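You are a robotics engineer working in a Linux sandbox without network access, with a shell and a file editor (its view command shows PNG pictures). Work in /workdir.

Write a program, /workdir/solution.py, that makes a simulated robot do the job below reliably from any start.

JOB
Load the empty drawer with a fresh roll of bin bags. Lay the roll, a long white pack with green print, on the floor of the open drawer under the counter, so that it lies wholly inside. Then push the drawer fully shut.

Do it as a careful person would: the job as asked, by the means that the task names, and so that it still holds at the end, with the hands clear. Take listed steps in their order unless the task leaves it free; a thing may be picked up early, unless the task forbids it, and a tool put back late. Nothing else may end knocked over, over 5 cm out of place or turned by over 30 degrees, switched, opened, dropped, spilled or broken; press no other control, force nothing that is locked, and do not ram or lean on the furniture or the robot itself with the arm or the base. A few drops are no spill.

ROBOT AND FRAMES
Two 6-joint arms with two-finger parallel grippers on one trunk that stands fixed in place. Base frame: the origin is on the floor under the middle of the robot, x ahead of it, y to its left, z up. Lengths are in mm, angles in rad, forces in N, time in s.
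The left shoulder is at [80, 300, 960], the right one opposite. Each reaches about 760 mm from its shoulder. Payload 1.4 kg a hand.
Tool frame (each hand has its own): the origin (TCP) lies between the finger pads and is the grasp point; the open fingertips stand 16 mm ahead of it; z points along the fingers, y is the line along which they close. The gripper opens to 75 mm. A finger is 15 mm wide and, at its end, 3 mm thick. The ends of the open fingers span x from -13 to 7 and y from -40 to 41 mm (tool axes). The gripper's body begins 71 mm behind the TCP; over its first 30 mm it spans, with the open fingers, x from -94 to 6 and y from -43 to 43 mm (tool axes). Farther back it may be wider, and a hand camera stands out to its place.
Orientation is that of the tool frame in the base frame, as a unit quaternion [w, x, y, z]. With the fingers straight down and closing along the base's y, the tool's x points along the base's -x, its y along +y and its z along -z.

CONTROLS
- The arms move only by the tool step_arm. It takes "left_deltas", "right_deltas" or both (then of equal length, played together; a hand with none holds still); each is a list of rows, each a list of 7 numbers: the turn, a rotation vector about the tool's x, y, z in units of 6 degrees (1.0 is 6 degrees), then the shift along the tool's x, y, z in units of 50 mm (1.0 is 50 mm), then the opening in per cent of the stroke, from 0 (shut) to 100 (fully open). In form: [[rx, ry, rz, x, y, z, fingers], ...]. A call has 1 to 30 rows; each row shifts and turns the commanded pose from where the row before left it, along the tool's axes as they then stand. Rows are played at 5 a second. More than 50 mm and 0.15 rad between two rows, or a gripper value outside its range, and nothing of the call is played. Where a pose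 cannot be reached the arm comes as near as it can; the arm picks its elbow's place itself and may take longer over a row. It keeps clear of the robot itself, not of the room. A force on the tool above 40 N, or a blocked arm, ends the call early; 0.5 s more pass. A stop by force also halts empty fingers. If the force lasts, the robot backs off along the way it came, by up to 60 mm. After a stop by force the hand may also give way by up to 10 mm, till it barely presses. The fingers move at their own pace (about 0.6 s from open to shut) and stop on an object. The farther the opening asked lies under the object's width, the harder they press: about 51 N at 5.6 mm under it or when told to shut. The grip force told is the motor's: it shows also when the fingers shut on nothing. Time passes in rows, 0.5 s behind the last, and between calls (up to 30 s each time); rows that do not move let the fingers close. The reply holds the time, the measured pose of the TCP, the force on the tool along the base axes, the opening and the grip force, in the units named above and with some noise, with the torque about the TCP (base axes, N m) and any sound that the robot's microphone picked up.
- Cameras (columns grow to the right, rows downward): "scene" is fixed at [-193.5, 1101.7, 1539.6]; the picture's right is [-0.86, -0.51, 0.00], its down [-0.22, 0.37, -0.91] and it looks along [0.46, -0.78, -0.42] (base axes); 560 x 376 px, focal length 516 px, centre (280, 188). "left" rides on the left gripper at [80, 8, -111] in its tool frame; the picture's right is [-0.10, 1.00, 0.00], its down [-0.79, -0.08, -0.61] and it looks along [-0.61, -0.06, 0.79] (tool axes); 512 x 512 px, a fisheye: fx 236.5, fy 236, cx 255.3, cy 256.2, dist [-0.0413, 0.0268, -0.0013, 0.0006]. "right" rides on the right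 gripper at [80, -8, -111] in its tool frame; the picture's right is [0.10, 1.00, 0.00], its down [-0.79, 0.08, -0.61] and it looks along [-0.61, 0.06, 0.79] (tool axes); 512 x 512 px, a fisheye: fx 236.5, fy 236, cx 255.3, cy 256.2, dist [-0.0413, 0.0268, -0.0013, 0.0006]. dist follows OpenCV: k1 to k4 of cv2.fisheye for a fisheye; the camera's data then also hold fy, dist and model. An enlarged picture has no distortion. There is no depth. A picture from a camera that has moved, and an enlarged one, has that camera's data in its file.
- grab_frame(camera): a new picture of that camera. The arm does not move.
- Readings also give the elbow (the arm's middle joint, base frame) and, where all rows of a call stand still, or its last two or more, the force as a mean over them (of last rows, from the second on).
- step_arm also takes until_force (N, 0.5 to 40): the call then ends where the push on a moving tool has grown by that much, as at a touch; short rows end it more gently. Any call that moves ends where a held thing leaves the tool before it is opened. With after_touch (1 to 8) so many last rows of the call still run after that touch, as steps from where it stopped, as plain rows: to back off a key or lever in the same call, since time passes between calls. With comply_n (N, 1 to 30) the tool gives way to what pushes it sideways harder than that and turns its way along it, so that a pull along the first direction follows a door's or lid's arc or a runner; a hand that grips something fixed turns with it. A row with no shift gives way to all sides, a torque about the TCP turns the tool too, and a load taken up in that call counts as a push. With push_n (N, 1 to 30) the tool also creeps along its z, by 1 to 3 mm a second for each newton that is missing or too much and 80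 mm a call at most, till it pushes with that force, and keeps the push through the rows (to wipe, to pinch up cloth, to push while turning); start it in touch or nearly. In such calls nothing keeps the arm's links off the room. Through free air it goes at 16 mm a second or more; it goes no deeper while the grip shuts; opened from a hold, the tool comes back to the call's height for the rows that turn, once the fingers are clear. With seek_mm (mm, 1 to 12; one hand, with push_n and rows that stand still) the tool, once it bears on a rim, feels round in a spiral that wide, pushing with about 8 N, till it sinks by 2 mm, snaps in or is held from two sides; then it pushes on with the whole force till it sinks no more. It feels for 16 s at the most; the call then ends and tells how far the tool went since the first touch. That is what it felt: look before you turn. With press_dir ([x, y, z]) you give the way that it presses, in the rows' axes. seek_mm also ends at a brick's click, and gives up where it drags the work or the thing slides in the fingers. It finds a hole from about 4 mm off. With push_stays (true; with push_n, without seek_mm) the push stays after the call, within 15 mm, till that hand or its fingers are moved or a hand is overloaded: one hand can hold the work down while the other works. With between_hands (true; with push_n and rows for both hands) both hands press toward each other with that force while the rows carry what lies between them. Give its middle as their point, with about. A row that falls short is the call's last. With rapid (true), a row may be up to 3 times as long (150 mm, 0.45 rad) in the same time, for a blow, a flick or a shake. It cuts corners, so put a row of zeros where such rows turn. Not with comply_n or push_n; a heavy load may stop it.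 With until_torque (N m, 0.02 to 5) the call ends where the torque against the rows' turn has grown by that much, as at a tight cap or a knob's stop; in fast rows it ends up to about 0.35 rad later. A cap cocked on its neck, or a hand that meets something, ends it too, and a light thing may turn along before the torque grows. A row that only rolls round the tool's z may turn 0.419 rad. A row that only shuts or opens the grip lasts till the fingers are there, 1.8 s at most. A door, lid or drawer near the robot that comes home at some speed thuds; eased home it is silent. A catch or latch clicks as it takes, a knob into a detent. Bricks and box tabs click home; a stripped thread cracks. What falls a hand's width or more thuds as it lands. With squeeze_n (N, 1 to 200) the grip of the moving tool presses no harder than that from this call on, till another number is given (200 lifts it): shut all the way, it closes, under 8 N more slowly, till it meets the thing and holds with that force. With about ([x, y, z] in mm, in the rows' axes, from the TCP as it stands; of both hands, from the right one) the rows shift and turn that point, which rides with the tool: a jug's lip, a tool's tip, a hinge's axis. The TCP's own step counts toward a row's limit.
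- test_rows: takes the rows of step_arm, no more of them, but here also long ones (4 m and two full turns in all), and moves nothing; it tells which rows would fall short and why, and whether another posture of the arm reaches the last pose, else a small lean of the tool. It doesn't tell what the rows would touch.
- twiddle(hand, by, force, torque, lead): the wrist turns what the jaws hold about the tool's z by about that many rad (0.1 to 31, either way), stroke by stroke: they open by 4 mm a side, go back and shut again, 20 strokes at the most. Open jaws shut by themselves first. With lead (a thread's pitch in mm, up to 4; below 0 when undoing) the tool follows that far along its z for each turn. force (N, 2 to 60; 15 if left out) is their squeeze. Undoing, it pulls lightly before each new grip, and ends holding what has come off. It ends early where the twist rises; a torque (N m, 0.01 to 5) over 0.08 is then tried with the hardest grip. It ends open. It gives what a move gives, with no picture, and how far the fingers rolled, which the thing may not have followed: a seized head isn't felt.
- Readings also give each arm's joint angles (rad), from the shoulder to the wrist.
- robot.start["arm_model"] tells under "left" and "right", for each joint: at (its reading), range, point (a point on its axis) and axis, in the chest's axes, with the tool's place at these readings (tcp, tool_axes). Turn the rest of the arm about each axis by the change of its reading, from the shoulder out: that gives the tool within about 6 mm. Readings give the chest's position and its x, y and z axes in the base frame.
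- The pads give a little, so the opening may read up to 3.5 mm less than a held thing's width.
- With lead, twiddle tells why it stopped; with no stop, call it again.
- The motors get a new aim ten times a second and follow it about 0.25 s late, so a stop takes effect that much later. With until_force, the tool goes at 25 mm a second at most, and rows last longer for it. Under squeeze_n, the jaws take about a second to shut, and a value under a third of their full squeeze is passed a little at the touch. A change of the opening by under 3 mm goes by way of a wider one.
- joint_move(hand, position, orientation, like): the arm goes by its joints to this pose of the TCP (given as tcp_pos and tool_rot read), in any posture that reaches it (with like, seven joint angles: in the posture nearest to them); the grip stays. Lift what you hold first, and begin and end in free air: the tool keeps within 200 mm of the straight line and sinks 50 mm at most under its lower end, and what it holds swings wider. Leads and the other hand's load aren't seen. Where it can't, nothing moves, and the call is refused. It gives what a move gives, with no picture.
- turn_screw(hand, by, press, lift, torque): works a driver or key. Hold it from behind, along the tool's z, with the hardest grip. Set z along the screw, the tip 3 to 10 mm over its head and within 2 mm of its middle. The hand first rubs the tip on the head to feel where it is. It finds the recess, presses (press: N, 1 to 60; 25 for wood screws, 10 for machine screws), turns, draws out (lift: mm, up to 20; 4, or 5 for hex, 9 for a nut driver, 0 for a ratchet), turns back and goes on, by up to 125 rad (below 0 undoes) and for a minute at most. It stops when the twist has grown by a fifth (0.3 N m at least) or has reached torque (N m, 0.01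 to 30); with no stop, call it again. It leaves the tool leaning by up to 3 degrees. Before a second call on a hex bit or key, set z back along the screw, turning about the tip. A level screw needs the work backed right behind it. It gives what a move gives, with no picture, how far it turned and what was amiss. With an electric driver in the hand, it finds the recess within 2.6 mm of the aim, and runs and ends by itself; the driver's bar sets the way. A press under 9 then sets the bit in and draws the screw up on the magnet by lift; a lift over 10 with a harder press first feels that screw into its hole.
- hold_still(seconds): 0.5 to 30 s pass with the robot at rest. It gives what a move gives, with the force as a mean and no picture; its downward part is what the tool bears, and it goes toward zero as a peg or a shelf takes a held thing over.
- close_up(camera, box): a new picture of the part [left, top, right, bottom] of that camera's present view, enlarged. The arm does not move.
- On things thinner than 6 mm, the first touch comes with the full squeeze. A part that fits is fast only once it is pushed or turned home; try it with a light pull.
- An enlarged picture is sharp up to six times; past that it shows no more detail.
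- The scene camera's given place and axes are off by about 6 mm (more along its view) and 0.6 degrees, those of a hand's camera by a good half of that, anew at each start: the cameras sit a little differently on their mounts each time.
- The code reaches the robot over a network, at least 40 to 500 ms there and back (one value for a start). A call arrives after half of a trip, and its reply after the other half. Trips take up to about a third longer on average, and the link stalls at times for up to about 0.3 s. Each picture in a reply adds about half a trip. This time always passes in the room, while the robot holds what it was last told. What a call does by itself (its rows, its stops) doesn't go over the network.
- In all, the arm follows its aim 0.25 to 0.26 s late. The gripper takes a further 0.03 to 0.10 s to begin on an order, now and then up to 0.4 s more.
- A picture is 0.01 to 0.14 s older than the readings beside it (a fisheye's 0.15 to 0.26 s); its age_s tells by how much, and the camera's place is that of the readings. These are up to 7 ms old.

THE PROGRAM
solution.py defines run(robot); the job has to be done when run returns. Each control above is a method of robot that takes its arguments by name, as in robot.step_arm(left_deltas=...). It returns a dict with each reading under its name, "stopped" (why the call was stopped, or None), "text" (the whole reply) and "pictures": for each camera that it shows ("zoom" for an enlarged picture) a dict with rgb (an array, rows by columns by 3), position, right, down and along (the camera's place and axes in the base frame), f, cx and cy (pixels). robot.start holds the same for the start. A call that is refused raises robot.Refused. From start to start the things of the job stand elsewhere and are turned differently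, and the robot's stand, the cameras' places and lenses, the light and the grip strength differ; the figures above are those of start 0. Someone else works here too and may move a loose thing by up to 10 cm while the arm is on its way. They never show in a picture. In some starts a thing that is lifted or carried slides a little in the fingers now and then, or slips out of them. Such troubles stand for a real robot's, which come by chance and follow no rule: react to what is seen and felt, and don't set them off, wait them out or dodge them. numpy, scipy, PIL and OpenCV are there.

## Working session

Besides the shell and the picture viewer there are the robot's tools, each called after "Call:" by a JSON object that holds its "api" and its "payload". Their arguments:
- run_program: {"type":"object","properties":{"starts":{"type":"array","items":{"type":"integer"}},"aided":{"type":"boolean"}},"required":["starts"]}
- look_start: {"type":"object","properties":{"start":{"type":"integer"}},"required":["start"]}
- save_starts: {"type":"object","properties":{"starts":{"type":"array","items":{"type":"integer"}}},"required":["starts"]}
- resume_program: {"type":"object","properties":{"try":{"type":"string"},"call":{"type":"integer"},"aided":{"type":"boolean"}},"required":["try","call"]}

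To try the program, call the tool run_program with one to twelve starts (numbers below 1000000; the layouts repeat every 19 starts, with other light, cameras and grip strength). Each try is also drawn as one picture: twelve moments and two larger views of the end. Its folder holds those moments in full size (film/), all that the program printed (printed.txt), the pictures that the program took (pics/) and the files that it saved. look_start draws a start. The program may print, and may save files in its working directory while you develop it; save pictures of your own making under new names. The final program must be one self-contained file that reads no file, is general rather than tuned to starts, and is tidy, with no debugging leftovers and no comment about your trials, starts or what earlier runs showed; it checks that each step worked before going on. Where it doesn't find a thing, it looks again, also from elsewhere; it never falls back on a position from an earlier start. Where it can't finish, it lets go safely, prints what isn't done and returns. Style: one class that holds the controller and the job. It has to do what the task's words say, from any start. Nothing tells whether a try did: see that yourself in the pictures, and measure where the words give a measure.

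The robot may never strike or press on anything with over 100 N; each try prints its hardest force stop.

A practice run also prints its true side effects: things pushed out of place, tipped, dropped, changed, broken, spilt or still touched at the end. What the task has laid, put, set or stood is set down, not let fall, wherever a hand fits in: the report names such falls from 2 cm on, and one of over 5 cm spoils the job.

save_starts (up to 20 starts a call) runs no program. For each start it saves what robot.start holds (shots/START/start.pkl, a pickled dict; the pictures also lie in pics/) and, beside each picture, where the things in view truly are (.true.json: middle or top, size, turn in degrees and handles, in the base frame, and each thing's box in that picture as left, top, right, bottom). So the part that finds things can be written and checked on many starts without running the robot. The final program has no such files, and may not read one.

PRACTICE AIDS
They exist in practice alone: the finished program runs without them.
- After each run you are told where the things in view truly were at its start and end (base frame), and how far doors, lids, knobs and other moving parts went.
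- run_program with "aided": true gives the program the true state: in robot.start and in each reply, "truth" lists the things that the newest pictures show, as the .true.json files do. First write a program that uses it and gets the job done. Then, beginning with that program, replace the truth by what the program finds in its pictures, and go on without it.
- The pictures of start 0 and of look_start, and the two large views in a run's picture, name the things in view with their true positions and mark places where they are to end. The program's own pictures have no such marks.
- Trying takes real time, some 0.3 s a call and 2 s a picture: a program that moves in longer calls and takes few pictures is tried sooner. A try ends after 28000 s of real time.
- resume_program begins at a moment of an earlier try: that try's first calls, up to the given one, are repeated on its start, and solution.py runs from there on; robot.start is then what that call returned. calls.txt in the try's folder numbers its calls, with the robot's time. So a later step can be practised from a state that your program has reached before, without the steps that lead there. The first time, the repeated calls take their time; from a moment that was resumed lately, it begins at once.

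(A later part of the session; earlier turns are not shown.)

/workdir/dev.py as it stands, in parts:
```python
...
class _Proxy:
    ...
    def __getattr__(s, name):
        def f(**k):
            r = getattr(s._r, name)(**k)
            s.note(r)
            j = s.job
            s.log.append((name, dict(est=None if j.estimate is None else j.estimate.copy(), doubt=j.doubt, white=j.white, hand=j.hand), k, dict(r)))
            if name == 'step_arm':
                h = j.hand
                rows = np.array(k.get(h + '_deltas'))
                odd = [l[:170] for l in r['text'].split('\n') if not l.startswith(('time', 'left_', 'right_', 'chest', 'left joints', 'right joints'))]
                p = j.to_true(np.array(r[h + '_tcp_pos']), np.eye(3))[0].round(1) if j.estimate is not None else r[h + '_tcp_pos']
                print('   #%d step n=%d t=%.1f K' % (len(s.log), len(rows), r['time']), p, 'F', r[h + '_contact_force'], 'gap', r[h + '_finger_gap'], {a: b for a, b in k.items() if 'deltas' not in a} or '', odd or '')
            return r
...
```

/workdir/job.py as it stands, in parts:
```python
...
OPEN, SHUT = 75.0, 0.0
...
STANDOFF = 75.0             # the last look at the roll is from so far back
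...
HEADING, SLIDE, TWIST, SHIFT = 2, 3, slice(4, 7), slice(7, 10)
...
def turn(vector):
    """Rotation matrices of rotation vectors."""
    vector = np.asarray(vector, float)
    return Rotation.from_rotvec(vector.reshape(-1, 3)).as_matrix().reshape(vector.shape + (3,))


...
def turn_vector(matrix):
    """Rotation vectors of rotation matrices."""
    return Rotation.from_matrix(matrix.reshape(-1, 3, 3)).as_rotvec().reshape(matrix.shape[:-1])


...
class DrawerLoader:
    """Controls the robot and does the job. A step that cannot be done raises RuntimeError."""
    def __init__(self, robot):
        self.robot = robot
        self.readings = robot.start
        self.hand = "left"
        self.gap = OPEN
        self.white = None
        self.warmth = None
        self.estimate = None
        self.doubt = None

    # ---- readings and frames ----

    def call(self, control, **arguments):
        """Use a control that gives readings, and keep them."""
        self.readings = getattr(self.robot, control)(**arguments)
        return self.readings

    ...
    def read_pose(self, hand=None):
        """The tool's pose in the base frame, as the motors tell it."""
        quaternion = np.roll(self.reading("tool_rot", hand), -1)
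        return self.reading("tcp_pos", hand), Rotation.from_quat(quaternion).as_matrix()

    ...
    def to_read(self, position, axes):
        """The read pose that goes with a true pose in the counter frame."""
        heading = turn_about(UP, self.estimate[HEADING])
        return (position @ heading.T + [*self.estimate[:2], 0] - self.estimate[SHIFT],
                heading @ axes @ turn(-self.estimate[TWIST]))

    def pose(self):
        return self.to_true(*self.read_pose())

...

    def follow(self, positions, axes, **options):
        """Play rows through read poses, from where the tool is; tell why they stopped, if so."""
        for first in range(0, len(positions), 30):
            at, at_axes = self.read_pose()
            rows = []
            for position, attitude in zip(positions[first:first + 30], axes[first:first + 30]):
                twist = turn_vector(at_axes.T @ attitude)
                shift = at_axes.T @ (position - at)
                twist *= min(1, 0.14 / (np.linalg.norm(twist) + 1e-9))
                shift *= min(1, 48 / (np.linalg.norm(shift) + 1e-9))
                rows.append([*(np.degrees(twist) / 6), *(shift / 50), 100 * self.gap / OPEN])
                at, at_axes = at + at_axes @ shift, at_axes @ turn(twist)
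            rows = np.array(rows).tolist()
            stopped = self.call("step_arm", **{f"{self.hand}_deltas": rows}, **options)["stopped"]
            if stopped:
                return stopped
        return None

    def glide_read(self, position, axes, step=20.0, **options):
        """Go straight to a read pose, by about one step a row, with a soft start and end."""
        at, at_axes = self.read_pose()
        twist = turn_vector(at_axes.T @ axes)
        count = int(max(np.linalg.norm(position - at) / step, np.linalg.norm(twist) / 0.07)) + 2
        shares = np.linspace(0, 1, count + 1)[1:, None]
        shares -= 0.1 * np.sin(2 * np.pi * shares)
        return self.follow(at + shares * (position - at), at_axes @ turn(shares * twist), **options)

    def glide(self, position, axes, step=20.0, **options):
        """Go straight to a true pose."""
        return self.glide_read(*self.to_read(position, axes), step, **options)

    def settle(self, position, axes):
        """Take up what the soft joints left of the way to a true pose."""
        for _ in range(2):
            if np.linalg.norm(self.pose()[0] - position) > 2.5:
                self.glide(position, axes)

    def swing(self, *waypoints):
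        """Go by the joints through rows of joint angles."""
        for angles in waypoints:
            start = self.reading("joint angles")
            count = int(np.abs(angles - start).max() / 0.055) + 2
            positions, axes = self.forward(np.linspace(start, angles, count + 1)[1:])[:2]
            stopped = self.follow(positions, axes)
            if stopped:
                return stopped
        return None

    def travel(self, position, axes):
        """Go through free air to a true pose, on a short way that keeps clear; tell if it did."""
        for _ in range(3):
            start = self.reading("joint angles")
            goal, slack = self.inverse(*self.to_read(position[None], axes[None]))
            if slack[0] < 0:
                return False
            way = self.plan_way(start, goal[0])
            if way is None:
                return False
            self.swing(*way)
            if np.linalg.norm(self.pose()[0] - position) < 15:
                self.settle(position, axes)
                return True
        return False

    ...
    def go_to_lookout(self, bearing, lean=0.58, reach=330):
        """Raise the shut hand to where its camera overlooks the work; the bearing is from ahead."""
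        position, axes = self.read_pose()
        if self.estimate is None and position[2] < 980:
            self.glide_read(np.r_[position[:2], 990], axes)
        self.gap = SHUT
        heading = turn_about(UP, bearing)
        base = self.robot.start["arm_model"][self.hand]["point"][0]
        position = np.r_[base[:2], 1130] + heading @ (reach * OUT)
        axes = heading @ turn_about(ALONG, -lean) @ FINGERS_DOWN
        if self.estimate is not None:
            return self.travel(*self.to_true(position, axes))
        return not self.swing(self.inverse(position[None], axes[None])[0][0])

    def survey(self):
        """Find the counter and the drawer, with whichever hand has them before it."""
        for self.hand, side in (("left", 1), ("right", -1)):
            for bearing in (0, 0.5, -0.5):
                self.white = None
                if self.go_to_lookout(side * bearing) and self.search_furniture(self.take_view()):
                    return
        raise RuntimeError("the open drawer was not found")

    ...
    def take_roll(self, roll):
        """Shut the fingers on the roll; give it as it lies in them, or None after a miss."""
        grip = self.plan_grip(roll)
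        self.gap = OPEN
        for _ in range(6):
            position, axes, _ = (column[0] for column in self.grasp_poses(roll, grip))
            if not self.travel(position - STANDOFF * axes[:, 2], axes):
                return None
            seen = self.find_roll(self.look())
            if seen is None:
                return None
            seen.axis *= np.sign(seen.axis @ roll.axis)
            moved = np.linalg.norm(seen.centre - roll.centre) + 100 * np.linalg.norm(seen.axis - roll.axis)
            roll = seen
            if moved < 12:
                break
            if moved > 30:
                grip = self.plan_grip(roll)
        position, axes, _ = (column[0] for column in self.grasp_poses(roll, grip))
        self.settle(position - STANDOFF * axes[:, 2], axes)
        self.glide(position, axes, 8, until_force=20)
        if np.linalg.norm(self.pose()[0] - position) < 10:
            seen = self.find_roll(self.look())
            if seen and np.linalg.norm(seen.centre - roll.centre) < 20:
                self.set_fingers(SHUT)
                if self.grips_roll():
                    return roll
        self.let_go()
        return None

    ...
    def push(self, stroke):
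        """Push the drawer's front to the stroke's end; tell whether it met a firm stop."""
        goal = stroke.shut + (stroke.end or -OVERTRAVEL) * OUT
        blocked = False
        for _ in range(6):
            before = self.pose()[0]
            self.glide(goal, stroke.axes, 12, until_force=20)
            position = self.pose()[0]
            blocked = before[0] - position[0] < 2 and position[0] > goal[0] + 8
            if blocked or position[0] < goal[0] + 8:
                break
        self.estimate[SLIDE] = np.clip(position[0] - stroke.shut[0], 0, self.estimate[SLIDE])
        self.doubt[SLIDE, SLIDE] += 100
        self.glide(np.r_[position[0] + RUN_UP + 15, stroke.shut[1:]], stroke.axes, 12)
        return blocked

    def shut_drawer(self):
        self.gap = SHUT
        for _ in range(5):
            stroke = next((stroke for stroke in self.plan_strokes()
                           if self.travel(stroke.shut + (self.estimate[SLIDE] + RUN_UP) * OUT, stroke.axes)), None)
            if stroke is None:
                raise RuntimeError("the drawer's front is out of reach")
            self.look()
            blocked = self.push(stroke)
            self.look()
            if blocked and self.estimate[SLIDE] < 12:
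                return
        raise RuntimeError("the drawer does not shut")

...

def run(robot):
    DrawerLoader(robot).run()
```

View /workdir/my/a.png

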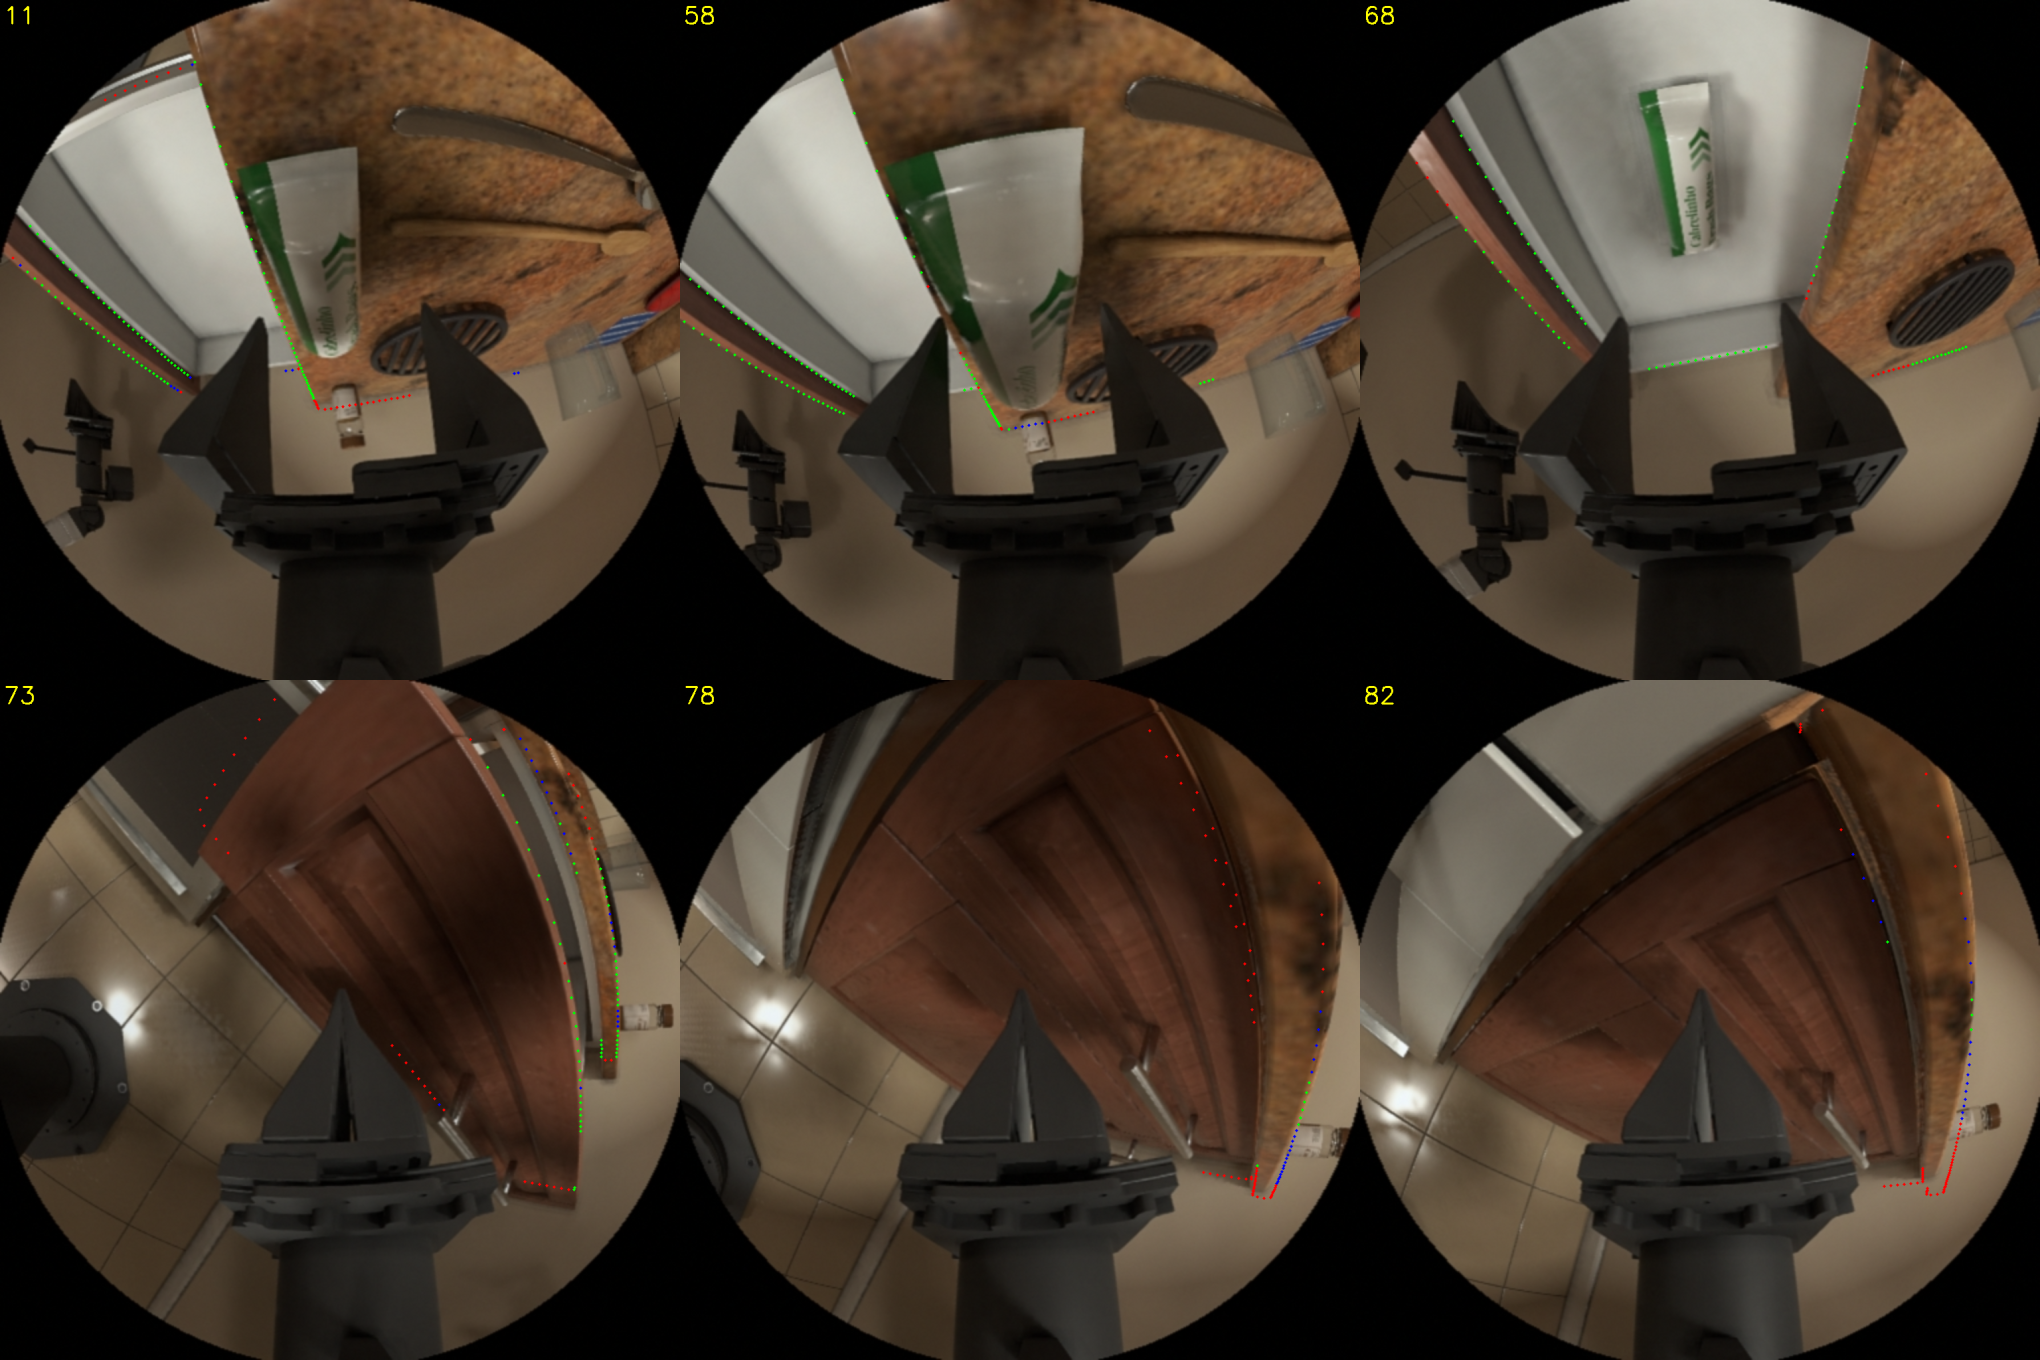

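```bash
cd /workdir && python3 - <<'E'
s=open('job.py').read()
a=s.index('    def follow(self, positions');b=s.index('    def swing(self')
s=s[:a]+'''    def follow(self, positions, axes, **options):
        """Lead the commanded pose through read poses; tell whether all rows were played."""
        for first in range(0, len(positions), 30):
            at, at_axes = self.aim
            rows = []
            for position, attitude in zip(positions[first:first + 30], axes[first:first + 30]):
                twist = turn_vector(at_axes.T @ attitude)
                shift = at_axes.T @ (position - at)
                twist *= min(1, 0.14 / (np.linalg.norm(twist) + 1e-9))
                shift *= min(1, 48 / (np.linalg.norm(shift) + 1e-9))
                rows.append([*(np.degrees(twist) / 6), *(shift / 50), 100 * self.gap / OPEN])
                at, at_axes = at + at_axes @ shift, at_axes @ turn(twist)
            reply = self.call("step_arm", **{f"{self.hand}_deltas": np.array(rows).tolist()}, **options)
            if reply["stopped"] or "out of reach" in reply["text"]:
                self.aim = self.read_pose()
                return False
            self.aim = at, at_axes
        return True

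    def glide_read(self, position, axes, step=20.0, **options):
        """Go straight to a read pose, by about one step a row, with a soft start and end."""
        at, at_axes = self.aim
        twist = turn_vector(at_axes.T @ axes)
        count = int(max(np.linalg.norm(position - at) / step, np.linalg.norm(twist) / 0.07)) + 2
        shares = np.linspace(0, 1, count + 1)[1:, None]
        shares -= 0.1 * np.sin(2 * np.pi * shares)
        return self.follow(at + shares * (position - at), at_axes @ turn(shares * twist), **options)

    def glide(self, position, axes, step=20.0, **options):
        """Go straight to a true pose."""
        return self.glide_read(*self.to_read(position, axes), step, **options)

'''+s[b:]
s=s.replace('''            stopped = self.follow(positions, axes)
            if stopped:
                return stopped
        return None
''','''            if not self.follow(positions, axes):
                return False
        return True
''')
s=s.replace('''            self.swing(*way)
            if np.linalg.norm(self.pose()[0] - position) < 15:
                self.settle(position, axes)
                return True
''','''            if self.swing(*way) and np.linalg.norm(self.pose()[0] - position) < 25:
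                return True
''')
s=s.replace("return not self.swing(","return self.swing(")
s=s.replace('''        self.gap = OPEN
        self.white = None
''','''        self.aim = self.read_pose()
        self.gap = OPEN
        self.white = None
''',1)
s=s.replace('''        for self.hand, side in (("left", 1), ("right", -1)):
''','''        for self.hand, side in (("left", 1), ("right", -1)):
            self.aim = self.read_pose()
''')
s=s.replace('''        self.settle(position - STANDOFF * axes[:, 2], axes)
        self.glide(position, axes, 8, until_force=20)
''','''        self.glide(position - STANDOFF / 2 * axes[:, 2], axes, 10)
        if self.glide(position, axes, 6, until_force=20):
            lag = (position - self.pose()[0]) @ axes[:, 2]
            if lag > 2:
                self.glide(position + min(lag, 10) * axes[:, 2], axes, until_force=20)
''')
s=s.replace('''        blocked = False
        for _ in range(6):
            before = self.pose()[0]
            self.glide(goal, stroke.axes, 12, until_force=20)
''','''        blocked = False
        for _ in range(6):
            before = self.pose()[0]
            self.glide(goal, stroke.axes, 12, until_force=20)
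            self.clicked |= "click" in self.readings.get("heard", "")
''').replace("        self.doubt = None\n","        self.doubt = None\n        self.clicked = False\n",1)
s=s.replace("if blocked and self.estimate[SLIDE] < 12:","if blocked and self.estimate[SLIDE] < (35 if self.clicked else 12):")
open('job.py','w').write(s)
d=open('dev.py').read()
d=d.replace("odd = [l[:170]","odd = [l[:75]")
d=d.replace('''def run(robot):
    p = _Proxy(robot); j = DrawerLoader(p); p.job = j
    try: j.run()
    finally: pickle.dump(p.log, open('log.pkl', 'wb'))''','''import builtins
_out = open('trace.txt', 'w')
def print(*a, **k):
    builtins.print(*a, **k, file=_out, flush=True)
    if str(a[0]).startswith(('Not done', 'The roll', 'Note')): builtins.print(*a)
def run(robot):
    p = _Proxy(robot); j = DrawerLoader(p); p.job = j
    try: j.run()
    finally: pickle.dump(p.log, open('log.pkl', 'wb'))''')
open('dev.py','w').write(d)
E
cat job.py dev.py > solution.py
```

```text
(no output)
```

Call:
{"api": "run_program", "payload": {"starts": [1,2,3,5,11,13], "aided": true}}

```text
start 1: the program ran to its end; ended at 111 s after 46 calls; force stops 0; side effects: none; picture: runs/005_start1/film.png
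truly, at the start (base frame, mm): roll of trash bags middle [500.0, 354.0, 937.0], turned -45.0 degrees; dish cupboard drawer inside top [613.0, 204.0, 768.0], turned -45.0 degrees; dish cupboard drawer middle [566.0, 158.0, 786.0], slid to 280.0 (shut 0.0, open 475.0); gas range back right knob middle [241.0, 519.0, 856.0], turned to 0.0 degrees (shut 0.0, open 160.0); gas range front right knob middle [311.0, 449.0, 856.0], turned to 0.0 degrees (shut 0.0, open 160.0); front right burner cap middle [359.0, 631.0, 935.0], turned -45.0 degrees; gas range oven dial middle [99.0, 661.0, 856.0], turned to 0.0 degrees (shut 0.0, open 230.0); right range grate middle [441.0, 766.0, 934.0], turned -45.0 degrees; serving spoon middle [561.0, 528.0, 921.0], turned 45.0 degrees; wooden spoon middle [631.0, 486.0, 918.0], turned 43.0 degrees
truly, at the end (base frame, mm): dish cupboard drawer middle [764.0, 356.0, 786.0], slid to -0.0 (shut 0.0, open 475.0); gas range front right knob middle [311.0, 449.0, 856.0], turned to 0.0 degrees (shut 0.0, open 160.0); gas range back right knob middle [241.0, 519.0, 856.0], turned to 0.0 degrees (shut 0.0, open 160.0); front right burner cap middle [359.0, 631.0, 935.0], turned -45.0 degrees; wooden spoon middle [632.0, 486.0, 918.0], turned 43.0 degrees; serving spoon middle [561.0, 528.0, 921.0], turned 45.0 degrees; trivet middle [730.0, 302.0, 919.0], turned -45.0 degrees; lid middle [752.0, 111.0, 1004.0], turned -45.0 degrees; cumin jar middle [752.0, 111.0, 960.0], turned -45.0 degrees
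truly, parts that move: dish cupboard drawer slides from 0 (shut) to 475 (open) mm: 280 at the start, -0 to 280.2 on the way, -0 at the end; gas range back right knob turns from 0 (shut) to 160 (open) degrees: 0 at the start, 0 to 0 on the way, 0 at the end; gas range front right knob turns from 0 (shut) to 160 (open) degrees: 0 at the start, 0 to 0 on the way, 0 at the end; gas range oven dial turns from 0 (shut) to 230 (open) degrees: 0 at the start, 0 to 0 on the way, 0 at the end; dish cupboard door turns from 0 (shut) to 94 (open) degrees: 0 at the start, 0 to 0 on the way, 0 at the end
The roll lies in the drawer, and the drawer is shut.

start 2: the program ran to its end; ended at 43 s after 20 calls; force stops 0; side effects: none; picture: runs/005_start2/film.png
truly, at the start (base frame, mm): roll of trash bags middle [564.0, 573.0, 937.0], turned -45.0 degrees; dish cupboard drawer inside top [648.0, 452.0, 768.0], turned -45.0 degrees; dish cupboard drawer middle [602.0, 405.0, 786.0], slid to 280.0 (shut 0.0, open 475.0); gas range front right knob middle [347.0, 696.0, 856.0], turned to 0.0 degrees (shut 0.0, open 160.0)
truly, at the end (base frame, mm): roll of trash bags middle [536.0, 496.0, 793.0], turned -45.0 degrees; dish cupboard drawer inside top [648.0, 452.0, 768.0], turned -45.0 degrees; dish cupboard drawer middle [602.0, 405.0, 786.0], slid to 280.0 (shut 0.0, open 475.0); lid middle [815.0, 330.0, 1004.0], turned -45.0 degrees
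truly, parts that move: dish cupboard drawer slides from 0 (shut) to 475 (open) mm: 280 at the start, 280 to 280 on the way, 280 at the end; gas range front right knob turns from 0 (shut) to 160 (open) degrees: 0 at the start, 0 to 0 on the way, 0 at the end; gas range back right knob turns from 0 (shut) to 160 (open) degrees: 0 at the start, 0 to 0 on the way, 0 at the end
Not done: lay the roll in the drawer; push the drawer shut (no grip on the roll is within reach).

start 3: the program ran to its end; ended at 151 s after 63 calls; force stops 0; side effects: none; picture: runs/005_start3/film.png
truly, at the start (base frame, mm): roll of trash bags middle [557.0, 276.0, 937.0], turned -41.0 degrees; dish cupboard drawer middle [602.0, 122.0, 786.0], slid to 280.0 (shut 0.0, open 475.0); gas range back right knob middle [276.0, 484.0, 856.0], turned to 0.0 degrees (shut 0.0, open 160.0); gas range front right knob middle [347.0, 413.0, 856.0], turned to 0.0 degrees (shut 0.0, open 160.0); front right burner cap middle [395.0, 595.0, 935.0], turned -45.0 degrees; gas range oven dial middle [135.0, 625.0, 856.0], turned to 0.0 degrees (shut 0.0, open 230.0); right range grate middle [477.0, 730.0, 934.0], turned -45.0 degrees
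truly, at the end (base frame, mm): dish cupboard drawer middle [800.0, 320.0, 786.0], slid to -0.0 (shut 0.0, open 475.0); gas range front right knob middle [347.0, 413.0, 856.0], turned to 0.0 degrees (shut 0.0, open 160.0); gas range back right knob middle [276.0, 484.0, 856.0], turned to 0.0 degrees (shut 0.0, open 160.0); front right burner cap middle [395.0, 595.0, 935.0], turned -45.0 degrees; serving spoon middle [681.0, 408.0, 921.0], turned 45.0 degrees; wooden spoon middle [752.0, 366.0, 918.0], turned 43.0 degrees
truly, parts that move: dish cupboard drawer slides from 0 (shut) to 475 (open) mm: 280 at the start, -0 to 280 on the way, -0 at the end; gas range back right knob turns from 0 (shut) to 160 (open) degrees: 0 at the start, 0 to 0 on the way, 0 at the end; gas range front right knob turns from 0 (shut) to 160 (open) degrees: 0 at the start, 0 to 0 on the way, 0 at the end; gas range oven dial turns from 0 (shut) to 230 (open) degrees: 0 at the start, 0 to 0 on the way, 0 at the end; dish cupboard door turns from 0 (shut) to 94 (open) degrees: 0 at the start, 0 to 0 on the way, 0 at the end
The roll lies in the drawer, and the drawer is shut.

start 5: the program ran to its end; ended at 108 s after 46 calls; force stops 0; side effects: none; picture: runs/005_start5/film.png
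truly, at the start (base frame, mm): roll of trash bags middle [454.0, 400.0, 937.0], turned -45.0 degrees; dish cupboard drawer inside top [578.0, 240.0, 768.0], turned -45.0 degrees; dish cupboard drawer middle [531.0, 193.0, 786.0], slid to 280.0 (shut 0.0, open 475.0); gas range back right knob middle [205.0, 555.0, 856.0], turned to 0.0 degrees (shut 0.0, open 160.0); gas range front right knob middle [276.0, 484.0, 856.0], turned to 0.0 degrees (shut 0.0, open 160.0); front right burner cap middle [324.0, 666.0, 935.0], turned -45.0 degrees; gas range oven dial middle [64.0, 696.0, 856.0], turned to 0.0 degrees (shut 0.0, open 230.0); right range grate middle [406.0, 801.0, 934.0], turned -45.0 degrees; serving spoon middle [515.0, 574.0, 921.0], turned 45.0 degrees; wooden spoon middle [585.0, 532.0, 918.0], turned 43.0 degrees
truly, at the end (base frame, mm): dish cupboard drawer middle [729.0, 391.0, 786.0], slid to -0.0 (shut 0.0, open 475.0); gas range front right knob middle [276.0, 484.0, 856.0], turned to 0.0 degrees (shut 0.0, open 160.0); trivet middle [684.0, 348.0, 919.0], turned -45.0 degrees; lid middle [706.0, 157.0, 1004.0], turned -45.0 degrees; wooden spoon middle [585.0, 532.0, 918.0], turned 43.0 degrees; cumin jar middle [706.0, 157.0, 960.0], turned -45.0 degrees; serving spoon middle [515.0, 574.0, 921.0], turned 45.0 degrees; gas range back right knob middle [205.0, 555.0, 856.0], turned to 0.0 degrees (shut 0.0, open 160.0); front right burner cap middle [324.0, 666.0, 935.0], turned -45.0 degrees
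truly, parts that move: dish cupboard drawer slides from 0 (shut) to 475 (open) mm: 280 at the start, -0 to 280 on the way, -0 at the end; gas range back right knob turns from 0 (shut) to 160 (open) degrees: 0 at the start, 0 to 0 on the way, 0 at the end; gas range front right knob turns from 0 (shut) to 160 (open) degrees: 0 at the start, 0 to 0 on the way, 0 at the end; gas range oven dial turns from 0 (shut) to 230 (open) degrees: 0 at the start, 0 to 0 on the way, 0 at the end; dish cupboard door turns from 0 (shut) to 94 (open) degrees: 0 at the start, 0 to 0 on the way, 0 at the end
The roll lies in the drawer, and the drawer is shut.

start 11: the program ran to its end; ended at 62 s after 34 calls; force stops 0; side effects: none; picture: runs/005_start11/film.png
truly, at the start (base frame, mm): roll of trash bags middle [693.0, 353.0, 937.0], turned -39.0 degrees; dish cupboard drawer inside top [719.0, 310.0, 768.0], turned -45.0 degrees; dish cupboard drawer middle [672.0, 264.0, 786.0], slid to 280.0 (shut 0.0, open 475.0); gas range front right knob middle [418.0, 555.0, 856.0], turned to 0.0 degrees (shut 0.0, open 160.0); gas range back right knob middle [347.0, 625.0, 856.0], turned to 0.0 degrees (shut 0.0, open 160.0)
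truly, at the end (base frame, mm): roll of trash bags middle [693.0, 353.0, 937.0], turned -39.0 degrees; dish cupboard drawer inside top [719.0, 310.0, 768.0], turned -45.0 degrees; dish cupboard drawer middle [672.0, 264.0, 786.0], slid to 280.0 (shut 0.0, open 475.0); gas range front right knob middle [418.0, 555.0, 856.0], turned to 0.0 degrees (shut 0.0, open 160.0); gas range back right knob middle [347.0, 625.0, 856.0], turned to 0.0 degrees (shut 0.0, open 160.0)
truly, parts that move: dish cupboard drawer slides from 0 (shut) to 475 (open) mm: 280 at the start, 280 to 280 on the way, 280 at the end; gas range front right knob turns from 0 (shut) to 160 (open) degrees: 0 at the start, 0 to 0 on the way, 0 at the end; gas range back right knob turns from 0 (shut) to 160 (open) degrees: 0 at the start, 0 to 0 on the way, 0 at the end
Not done: lay the roll in the drawer; push the drawer shut (no grip on the roll is within reach).

start 13: the program ran to its end; ended at 122 s after 55 calls; force stops 0; side effects: none; picture: runs/005_start13/film.png
truly, at the start (base frame, mm): roll of trash bags middle [483.0, 604.0, 937.0], turned 0.0 degrees; dish cupboard drawer inside top [639.0, 578.0, 768.0], turned 0.0 degrees; dish cupboard drawer middle [639.0, 512.0, 786.0], slid to 280.0 (shut 0.0, open 475.0); gas range back right knob middle [153.0, 537.0, 856.0], turned to 0.0 degrees (shut 0.0, open 160.0); gas range front right knob middle [253.0, 537.0, 856.0], turned to 0.0 degrees (shut 0.0, open 160.0); front right burner cap middle [158.0, 700.0, 935.0], turned 0.0 degrees; gas range oven dial middle [-47.0, 537.0, 856.0], turned to 0.0 degrees (shut 0.0, open 230.0); right range grate middle [120.0, 853.0, 934.0], turned 0.0 degrees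; serving spoon middle [403.0, 770.0, 921.0], turned 90.0 degrees; gas range back left knob middle [-247.0, 537.0, 856.0], turned to 0.0 degrees (shut 0.0, open 160.0); wooden spoon middle [483.0, 790.0, 918.0], turned 88.0 degrees
truly, at the end (base frame, mm): dish cupboard drawer middle [639.0, 792.0, 786.0], slid to -0.0 (shut 0.0, open 475.0); gas range front right knob middle [253.0, 537.0, 856.0], turned to 0.0 degrees (shut 0.0, open 160.0); gas range back right knob middle [153.0, 537.0, 856.0], turned to 0.0 degrees (shut 0.0, open 160.0)
truly, parts that move: dish cupboard drawer slides from 0 (shut) to 475 (open) mm: 280 at the start, -0 to 280.2 on the way, -0 at the end; gas range back right knob turns from 0 (shut) to 160 (open) degrees: 0 at the start, 0 to 0 on the way, 0 at the end; gas range front right knob turns from 0 (shut) to 160 (open) degrees: 0 at the start, 0 to 0 on the way, 0 at the end; gas range oven dial turns from 0 (shut) to 230 (open) degrees: 0 at the start, 0 to 0 on the way, 0 at the end; gas range back left knob turns from 0 (shut) to 160 (open) degrees: 0 at the start, 0 to 0 on the way, 0 at the end; dish cupboard door turns from 0 (shut) to 94 (open) degrees: 0 at the start, 0 to 0 on the way, 0 at the end
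The roll lies in the drawer, and the drawer is shut.
```

```bash
cd /workdir && cut -c1-200 runs/005_start2/trace.txt; echo; cut -c1-200 runs/005_start11/trace.txt
```

```text
   #1 step n=7 t=2.1 K [305.9, 301.7, 985.5] F [-0.1, -0.3, -2.2] gap 74.8  
   #2 step n=10 t=4.8 K [391.4, 300.8, 1126.5] F [-1.1, -0.8, -4.0] gap 0.0  
search_furniture (2.0s) (True, 'xy 630 425 head 223.6 slide 280.1 twist [ 1.7 -1.1 -0.8] shift [-0.2  0.  -1.7] | true 629 432 slide 280')
look (0.2s) #6 good True matched 202 xy 630 425 head 223.7 slide 279.7 twist [ 1.8 -1.2 -0.8] shift [-0.1  0.  -2. ] | true 629 432 slide 280
find_roll (0.7s) [ -52.3 -144.9  936. ] head 179.0 score 0.84 | true [ -54. -146.  937.] head 180.0 tilt 2
plan_laying (0.3s) (array([ 78., -30., 801.]), array([-0.3 ,  0.54, -0.78]), array([-0.93, -0.  ,  0.36]))
plan_grip (0.6s) [ -1.  33. -21.   0.]
plan_way (0.0s) 1
   #7 step n=27 t=17.8 K [ -22.8 -184.7 1002.9] F [-9.8, -7.4, -4.9] gap 75.2  
look (0.2s) #9 good True matched 108 xy 627 432 head 224.3 slide 281.0 twist [ 0.2 -1.1 -1.4] shift [-0.2 -0.3 -2.2] | true 629 432 slide 280
find_roll (1.0s) [ -51.7 -152.4  936. ] head 0.0 score 0.78 | true [ -54. -146.  937.] head 180.0 tilt 2
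   #10 step n=5 t=22.1 K [ -36.1 -174.3  975.1] F [-9.3, -7.9, -4.0] gap 75.2  
   #11 step n=8 t=24.7 K [ -47.5 -153.9  946.4] F [-7.7, -5.0, -3.0] gap 75.2 {'until_force': 20} 
   #12 step n=2 t=25.8 K [ -48.3 -151.9  942.7] F [-11.1, -7.3, -4.5] gap 75.2 {'until_force': 20} 
look (0.2s) #14 good True matched 73 xy 629 433 head 224.2 slide 281.5 twist [-0.4 -1.2 -1. ] shift [-1.6 -1.5 -0.4] | true 629 432 slide 280
find_roll (0.9s) [ -50.1 -153.2  936. ] head 0.0 score 0.76 | true [ -54. -146.  937.] head 180.0 tilt 2
   #15 step n=5 t=30.3 K [ -44.6 -151.6  944.4] F [-1.8, -1.6, 0.1] gap 49.0  
plan_laying (0.5s) (array([ 83., -29., 802.]), array([-0.31,  0.55, -0.78]), array([-0.93, -0.  ,  0.37]))
   #16 step n=4 t=32.3 K [ -37.6 -153.6  964.3] F [-11.8, -6.9, -6.8] gap 49.0  
   #17 step n=13 t=35.3 K [ 63.4 -50.6 969.7] F [-6.1, -1.8, -1.0] gap 0.0  ['stopped in row 12 (left hand): the held thing left the tool; the commanded ']
look (0.1s) #19 good True matched 98 xy 629 434 head 224.3 slide 280.9 twist [-0.5 -1.4 -1.2] shift [-1.8 -1.8  0.9] | true 628 432 slide 280
find_roll (0.7s) [  19.8 -128.4  794. ] head 1.0 score 0.69 | true [  20. -110.  793.] head 180.0 tilt 53
Not done: lay the roll in the drawer; push the drawer shut (no grip on the roll is within reach).
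plan_way (0.0s) 1
   #20 step n=22 t=43.0 K [ 263.1  -69.2 1124.3] F [1.1, 1.2, -1.5] gap 0.0  

   #1 step n=7 t=2.0 K [303.8, 302.4, 985.2] F [0.9, 0.3, -1.4] gap 74.9  
   #2 step n=10 t=4.8 K [387.3, 302.0, 1123.6] F [-2.5, 0.4, -5.2] gap 0.2  
search_furniture (1.9s) (True, 'xy 708 293 head 226.5 slide 277.5 twist [-0.2 -3.  -0.2] shift [-0.1 -0.1  1.9] | true 699 291 slide 280')
look (0.3s) #6 good True matched 193 xy 709 294 head 226.5 slide 278.5 twist [-0.4 -3.1 -0.1] shift [-0.2 -0.1  2.8] | true 699 291 slide 280
find_roll (1.0s) [-35.8 -54.5 936. ] head 173.0 score 0.83 | true [-39. -48. 937.] head 174.0 tilt 2
plan_laying (0.6s) (array([ 78.,  12., 799.]), array([-0.24,  0.73, -0.64]), array([-0.93, -0.  ,  0.36]))
plan_grip (1.0s) [ -1.  47. -21.  18.]
plan_way (0.0s) 1
   #7 step n=17 t=16.5 K [  -3.3 -126.4  988.2] F [-8.1, -2.9, -2.4] gap 74.8  
look (0.2s) #9 good True matched 93 xy 711 285 head 223.7 slide 281.6 twist [-0.3 -2.4  2.3] shift [ 0.1 -0.4  3.6] | true 699 291 slide 280
find_roll (0.6s) [-33.7 -62.2 936. ] head 175.0 score 0.65 | true [-39. -48. 937.] head 174.0 tilt 2
   #10 step n=5 t=20.4 K [ -18.8 -110.7  968. ] F [-10.2, -3.0, -2.6] gap 74.8  
   #11 step n=8 t=23.0 K [-29.2 -83.5 942.7] F [-7.0, -1.4, -1.1] gap 74.8 {'until_force': 20} 
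   #12 step n=2 t=24.1 K [-30.2 -80.4 941.8] F [-8.3, -1.6, -1.5] gap 74.8 {'until_force': 20} 
look (0.2s) #14 good True matched 59 xy 711 286 head 223.8 slide 282.3 twist [-0.8 -2.1  2.2] shift [-0.3 -0.7  4.2] | true 699 291 slide 280
find_roll (1.0s) [ -66.6 -110.5  936. ] head 166.0 score 0.62 | true [-39. -48. 937.] head 174.0 tilt 2
   #15 step n=5 t=28.7 K [-28.2 -79.2 942.6] F [-6.3, -0.5, -0.8] gap 74.8  
   #16 step n=6 t=30.6 K [ -16.8 -107.9  965.5] F [7.5, 1.2, 0.3] gap 74.8  
look (0.2s) #18 good True matched 102 xy 711 287 head 223.9 slide 282.4 twist [-0.6 -2.1  2.3] shift [0.7 0.2 4.6] | true 699 291 slide 280
find_roll (1.0s) [-39.7 -58.7 936. ] head 175.0 score 0.63 | true [-39. -48. 937.] head 174.0 tilt 2
plan_laying (0.4s) (array([ 79.,  12., 799.]), array([-0.24,  0.73, -0.64]), array([-0.93,  0.  ,  0.36]))
plan_grip (0.6s) [ -1.  47. -21.  18.]
plan_way (0.0s) 1
   #19 step n=3 t=35.4 K [ -14.2 -129.   985. ] F [8.5, 1.4, 2.0] gap 74.8  
look (0.2s) #21 good True matched 113 xy 710 287 head 224.1 slide 282.2 twist [-0.6 -2.   2.3] shift [1.4 0.9 4.7] | true 699 291 slide 280
find_roll (0.9s) [-35.4 -61.2 936. ] head 170.0 score 0.66 | true [-39. -48. 937.] head 174.0 tilt 2
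plan_way (0.0s) 1
   #22 step n=4 t=39.5 K [  -2.5 -131.   982.2] F [5.1, 1.4, 1.1] gap 74.8  
look (0.2s) #24 good True matched 97 xy 710 287 head 224.1 slide 282.4 twist [-0.6 -2.   2. ] shift [0.9 0.3 4.2] | true 699 291 slide 280
find_roll (0.7s) [-31.8 -61.2 936. ] head 173.0 score 0.67 | true [-39. -48. 937.] head 174.0 tilt 2
   #25 step n=5 t=43.7 K [ -14.5 -110.1  965.8] F [-7.0, -1.7, -1.3] gap 74.8  
   #26 step n=8 t=46.3 K [-25.8 -81.9 943.8] F [-10.2, -1.6, -1.5] gap 74.8 {'until_force': 20} 
   #27 step n=2 t=47.4 K [-27.7 -79.8 942.2] F [-11.4, -1.1, -2.1] gap 74.8 {'until_force': 20} 
look (0.1s) #29 good True matched 64 xy 711 287 head 224.1 slide 282.6 twist [-0.7 -1.9  1.9] shift [ 0.1 -0.1  4.1] | true 699 291 slide 280
find_roll (0.4s) [ 27.8 -74.5 936. ] head 29.0 score 0.63 | true [-39. -48. 937.] head 174.0 tilt 2
   #30 step n=5 t=51.2 K [-26.3 -79.8 942.4] F [-7.6, -0.4, 0.1] gap 74.8  
   #31 step n=6 t=53.1 K [ -12.8 -108.1  964.8] F [6.4, 1.4, 1.0] gap 74.8  
look (0.1s) #33 good True matched 75 xy 711 287 head 224.1 slide 282.5 twist [-0.7 -2.   1.9] shift [0.  0.1 4. ] | true 699 291 slide 280
find_roll (0.3s) [ -44.1 -112.9  936. ] head 79.0 score 0.64 | true [-39. -48. 937.] head 174.0 tilt 2
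plan_laying (0.2s) None
plan_laying (0.2s) None
plan_laying (0.3s) None
plan_laying (0.2s) None
plan_laying (0.2s) None
plan_laying (0.2s) None
plan_laying (0.2s) None
plan_laying (0.2s) None
plan_laying (0.2s) None
plan_laying (0.2s) None
plan_laying (0.2s) None
plan_laying (0.3s) None
Not done: lay the roll in the drawer; push the drawer shut (no grip on the roll is within reach).
plan_way (0.0s) 1
   #34 step n=16 t=62.0 K [ 217.2 -230.6 1134.7] F [4.6, 1.8, 4.4] gap 0.1  
```

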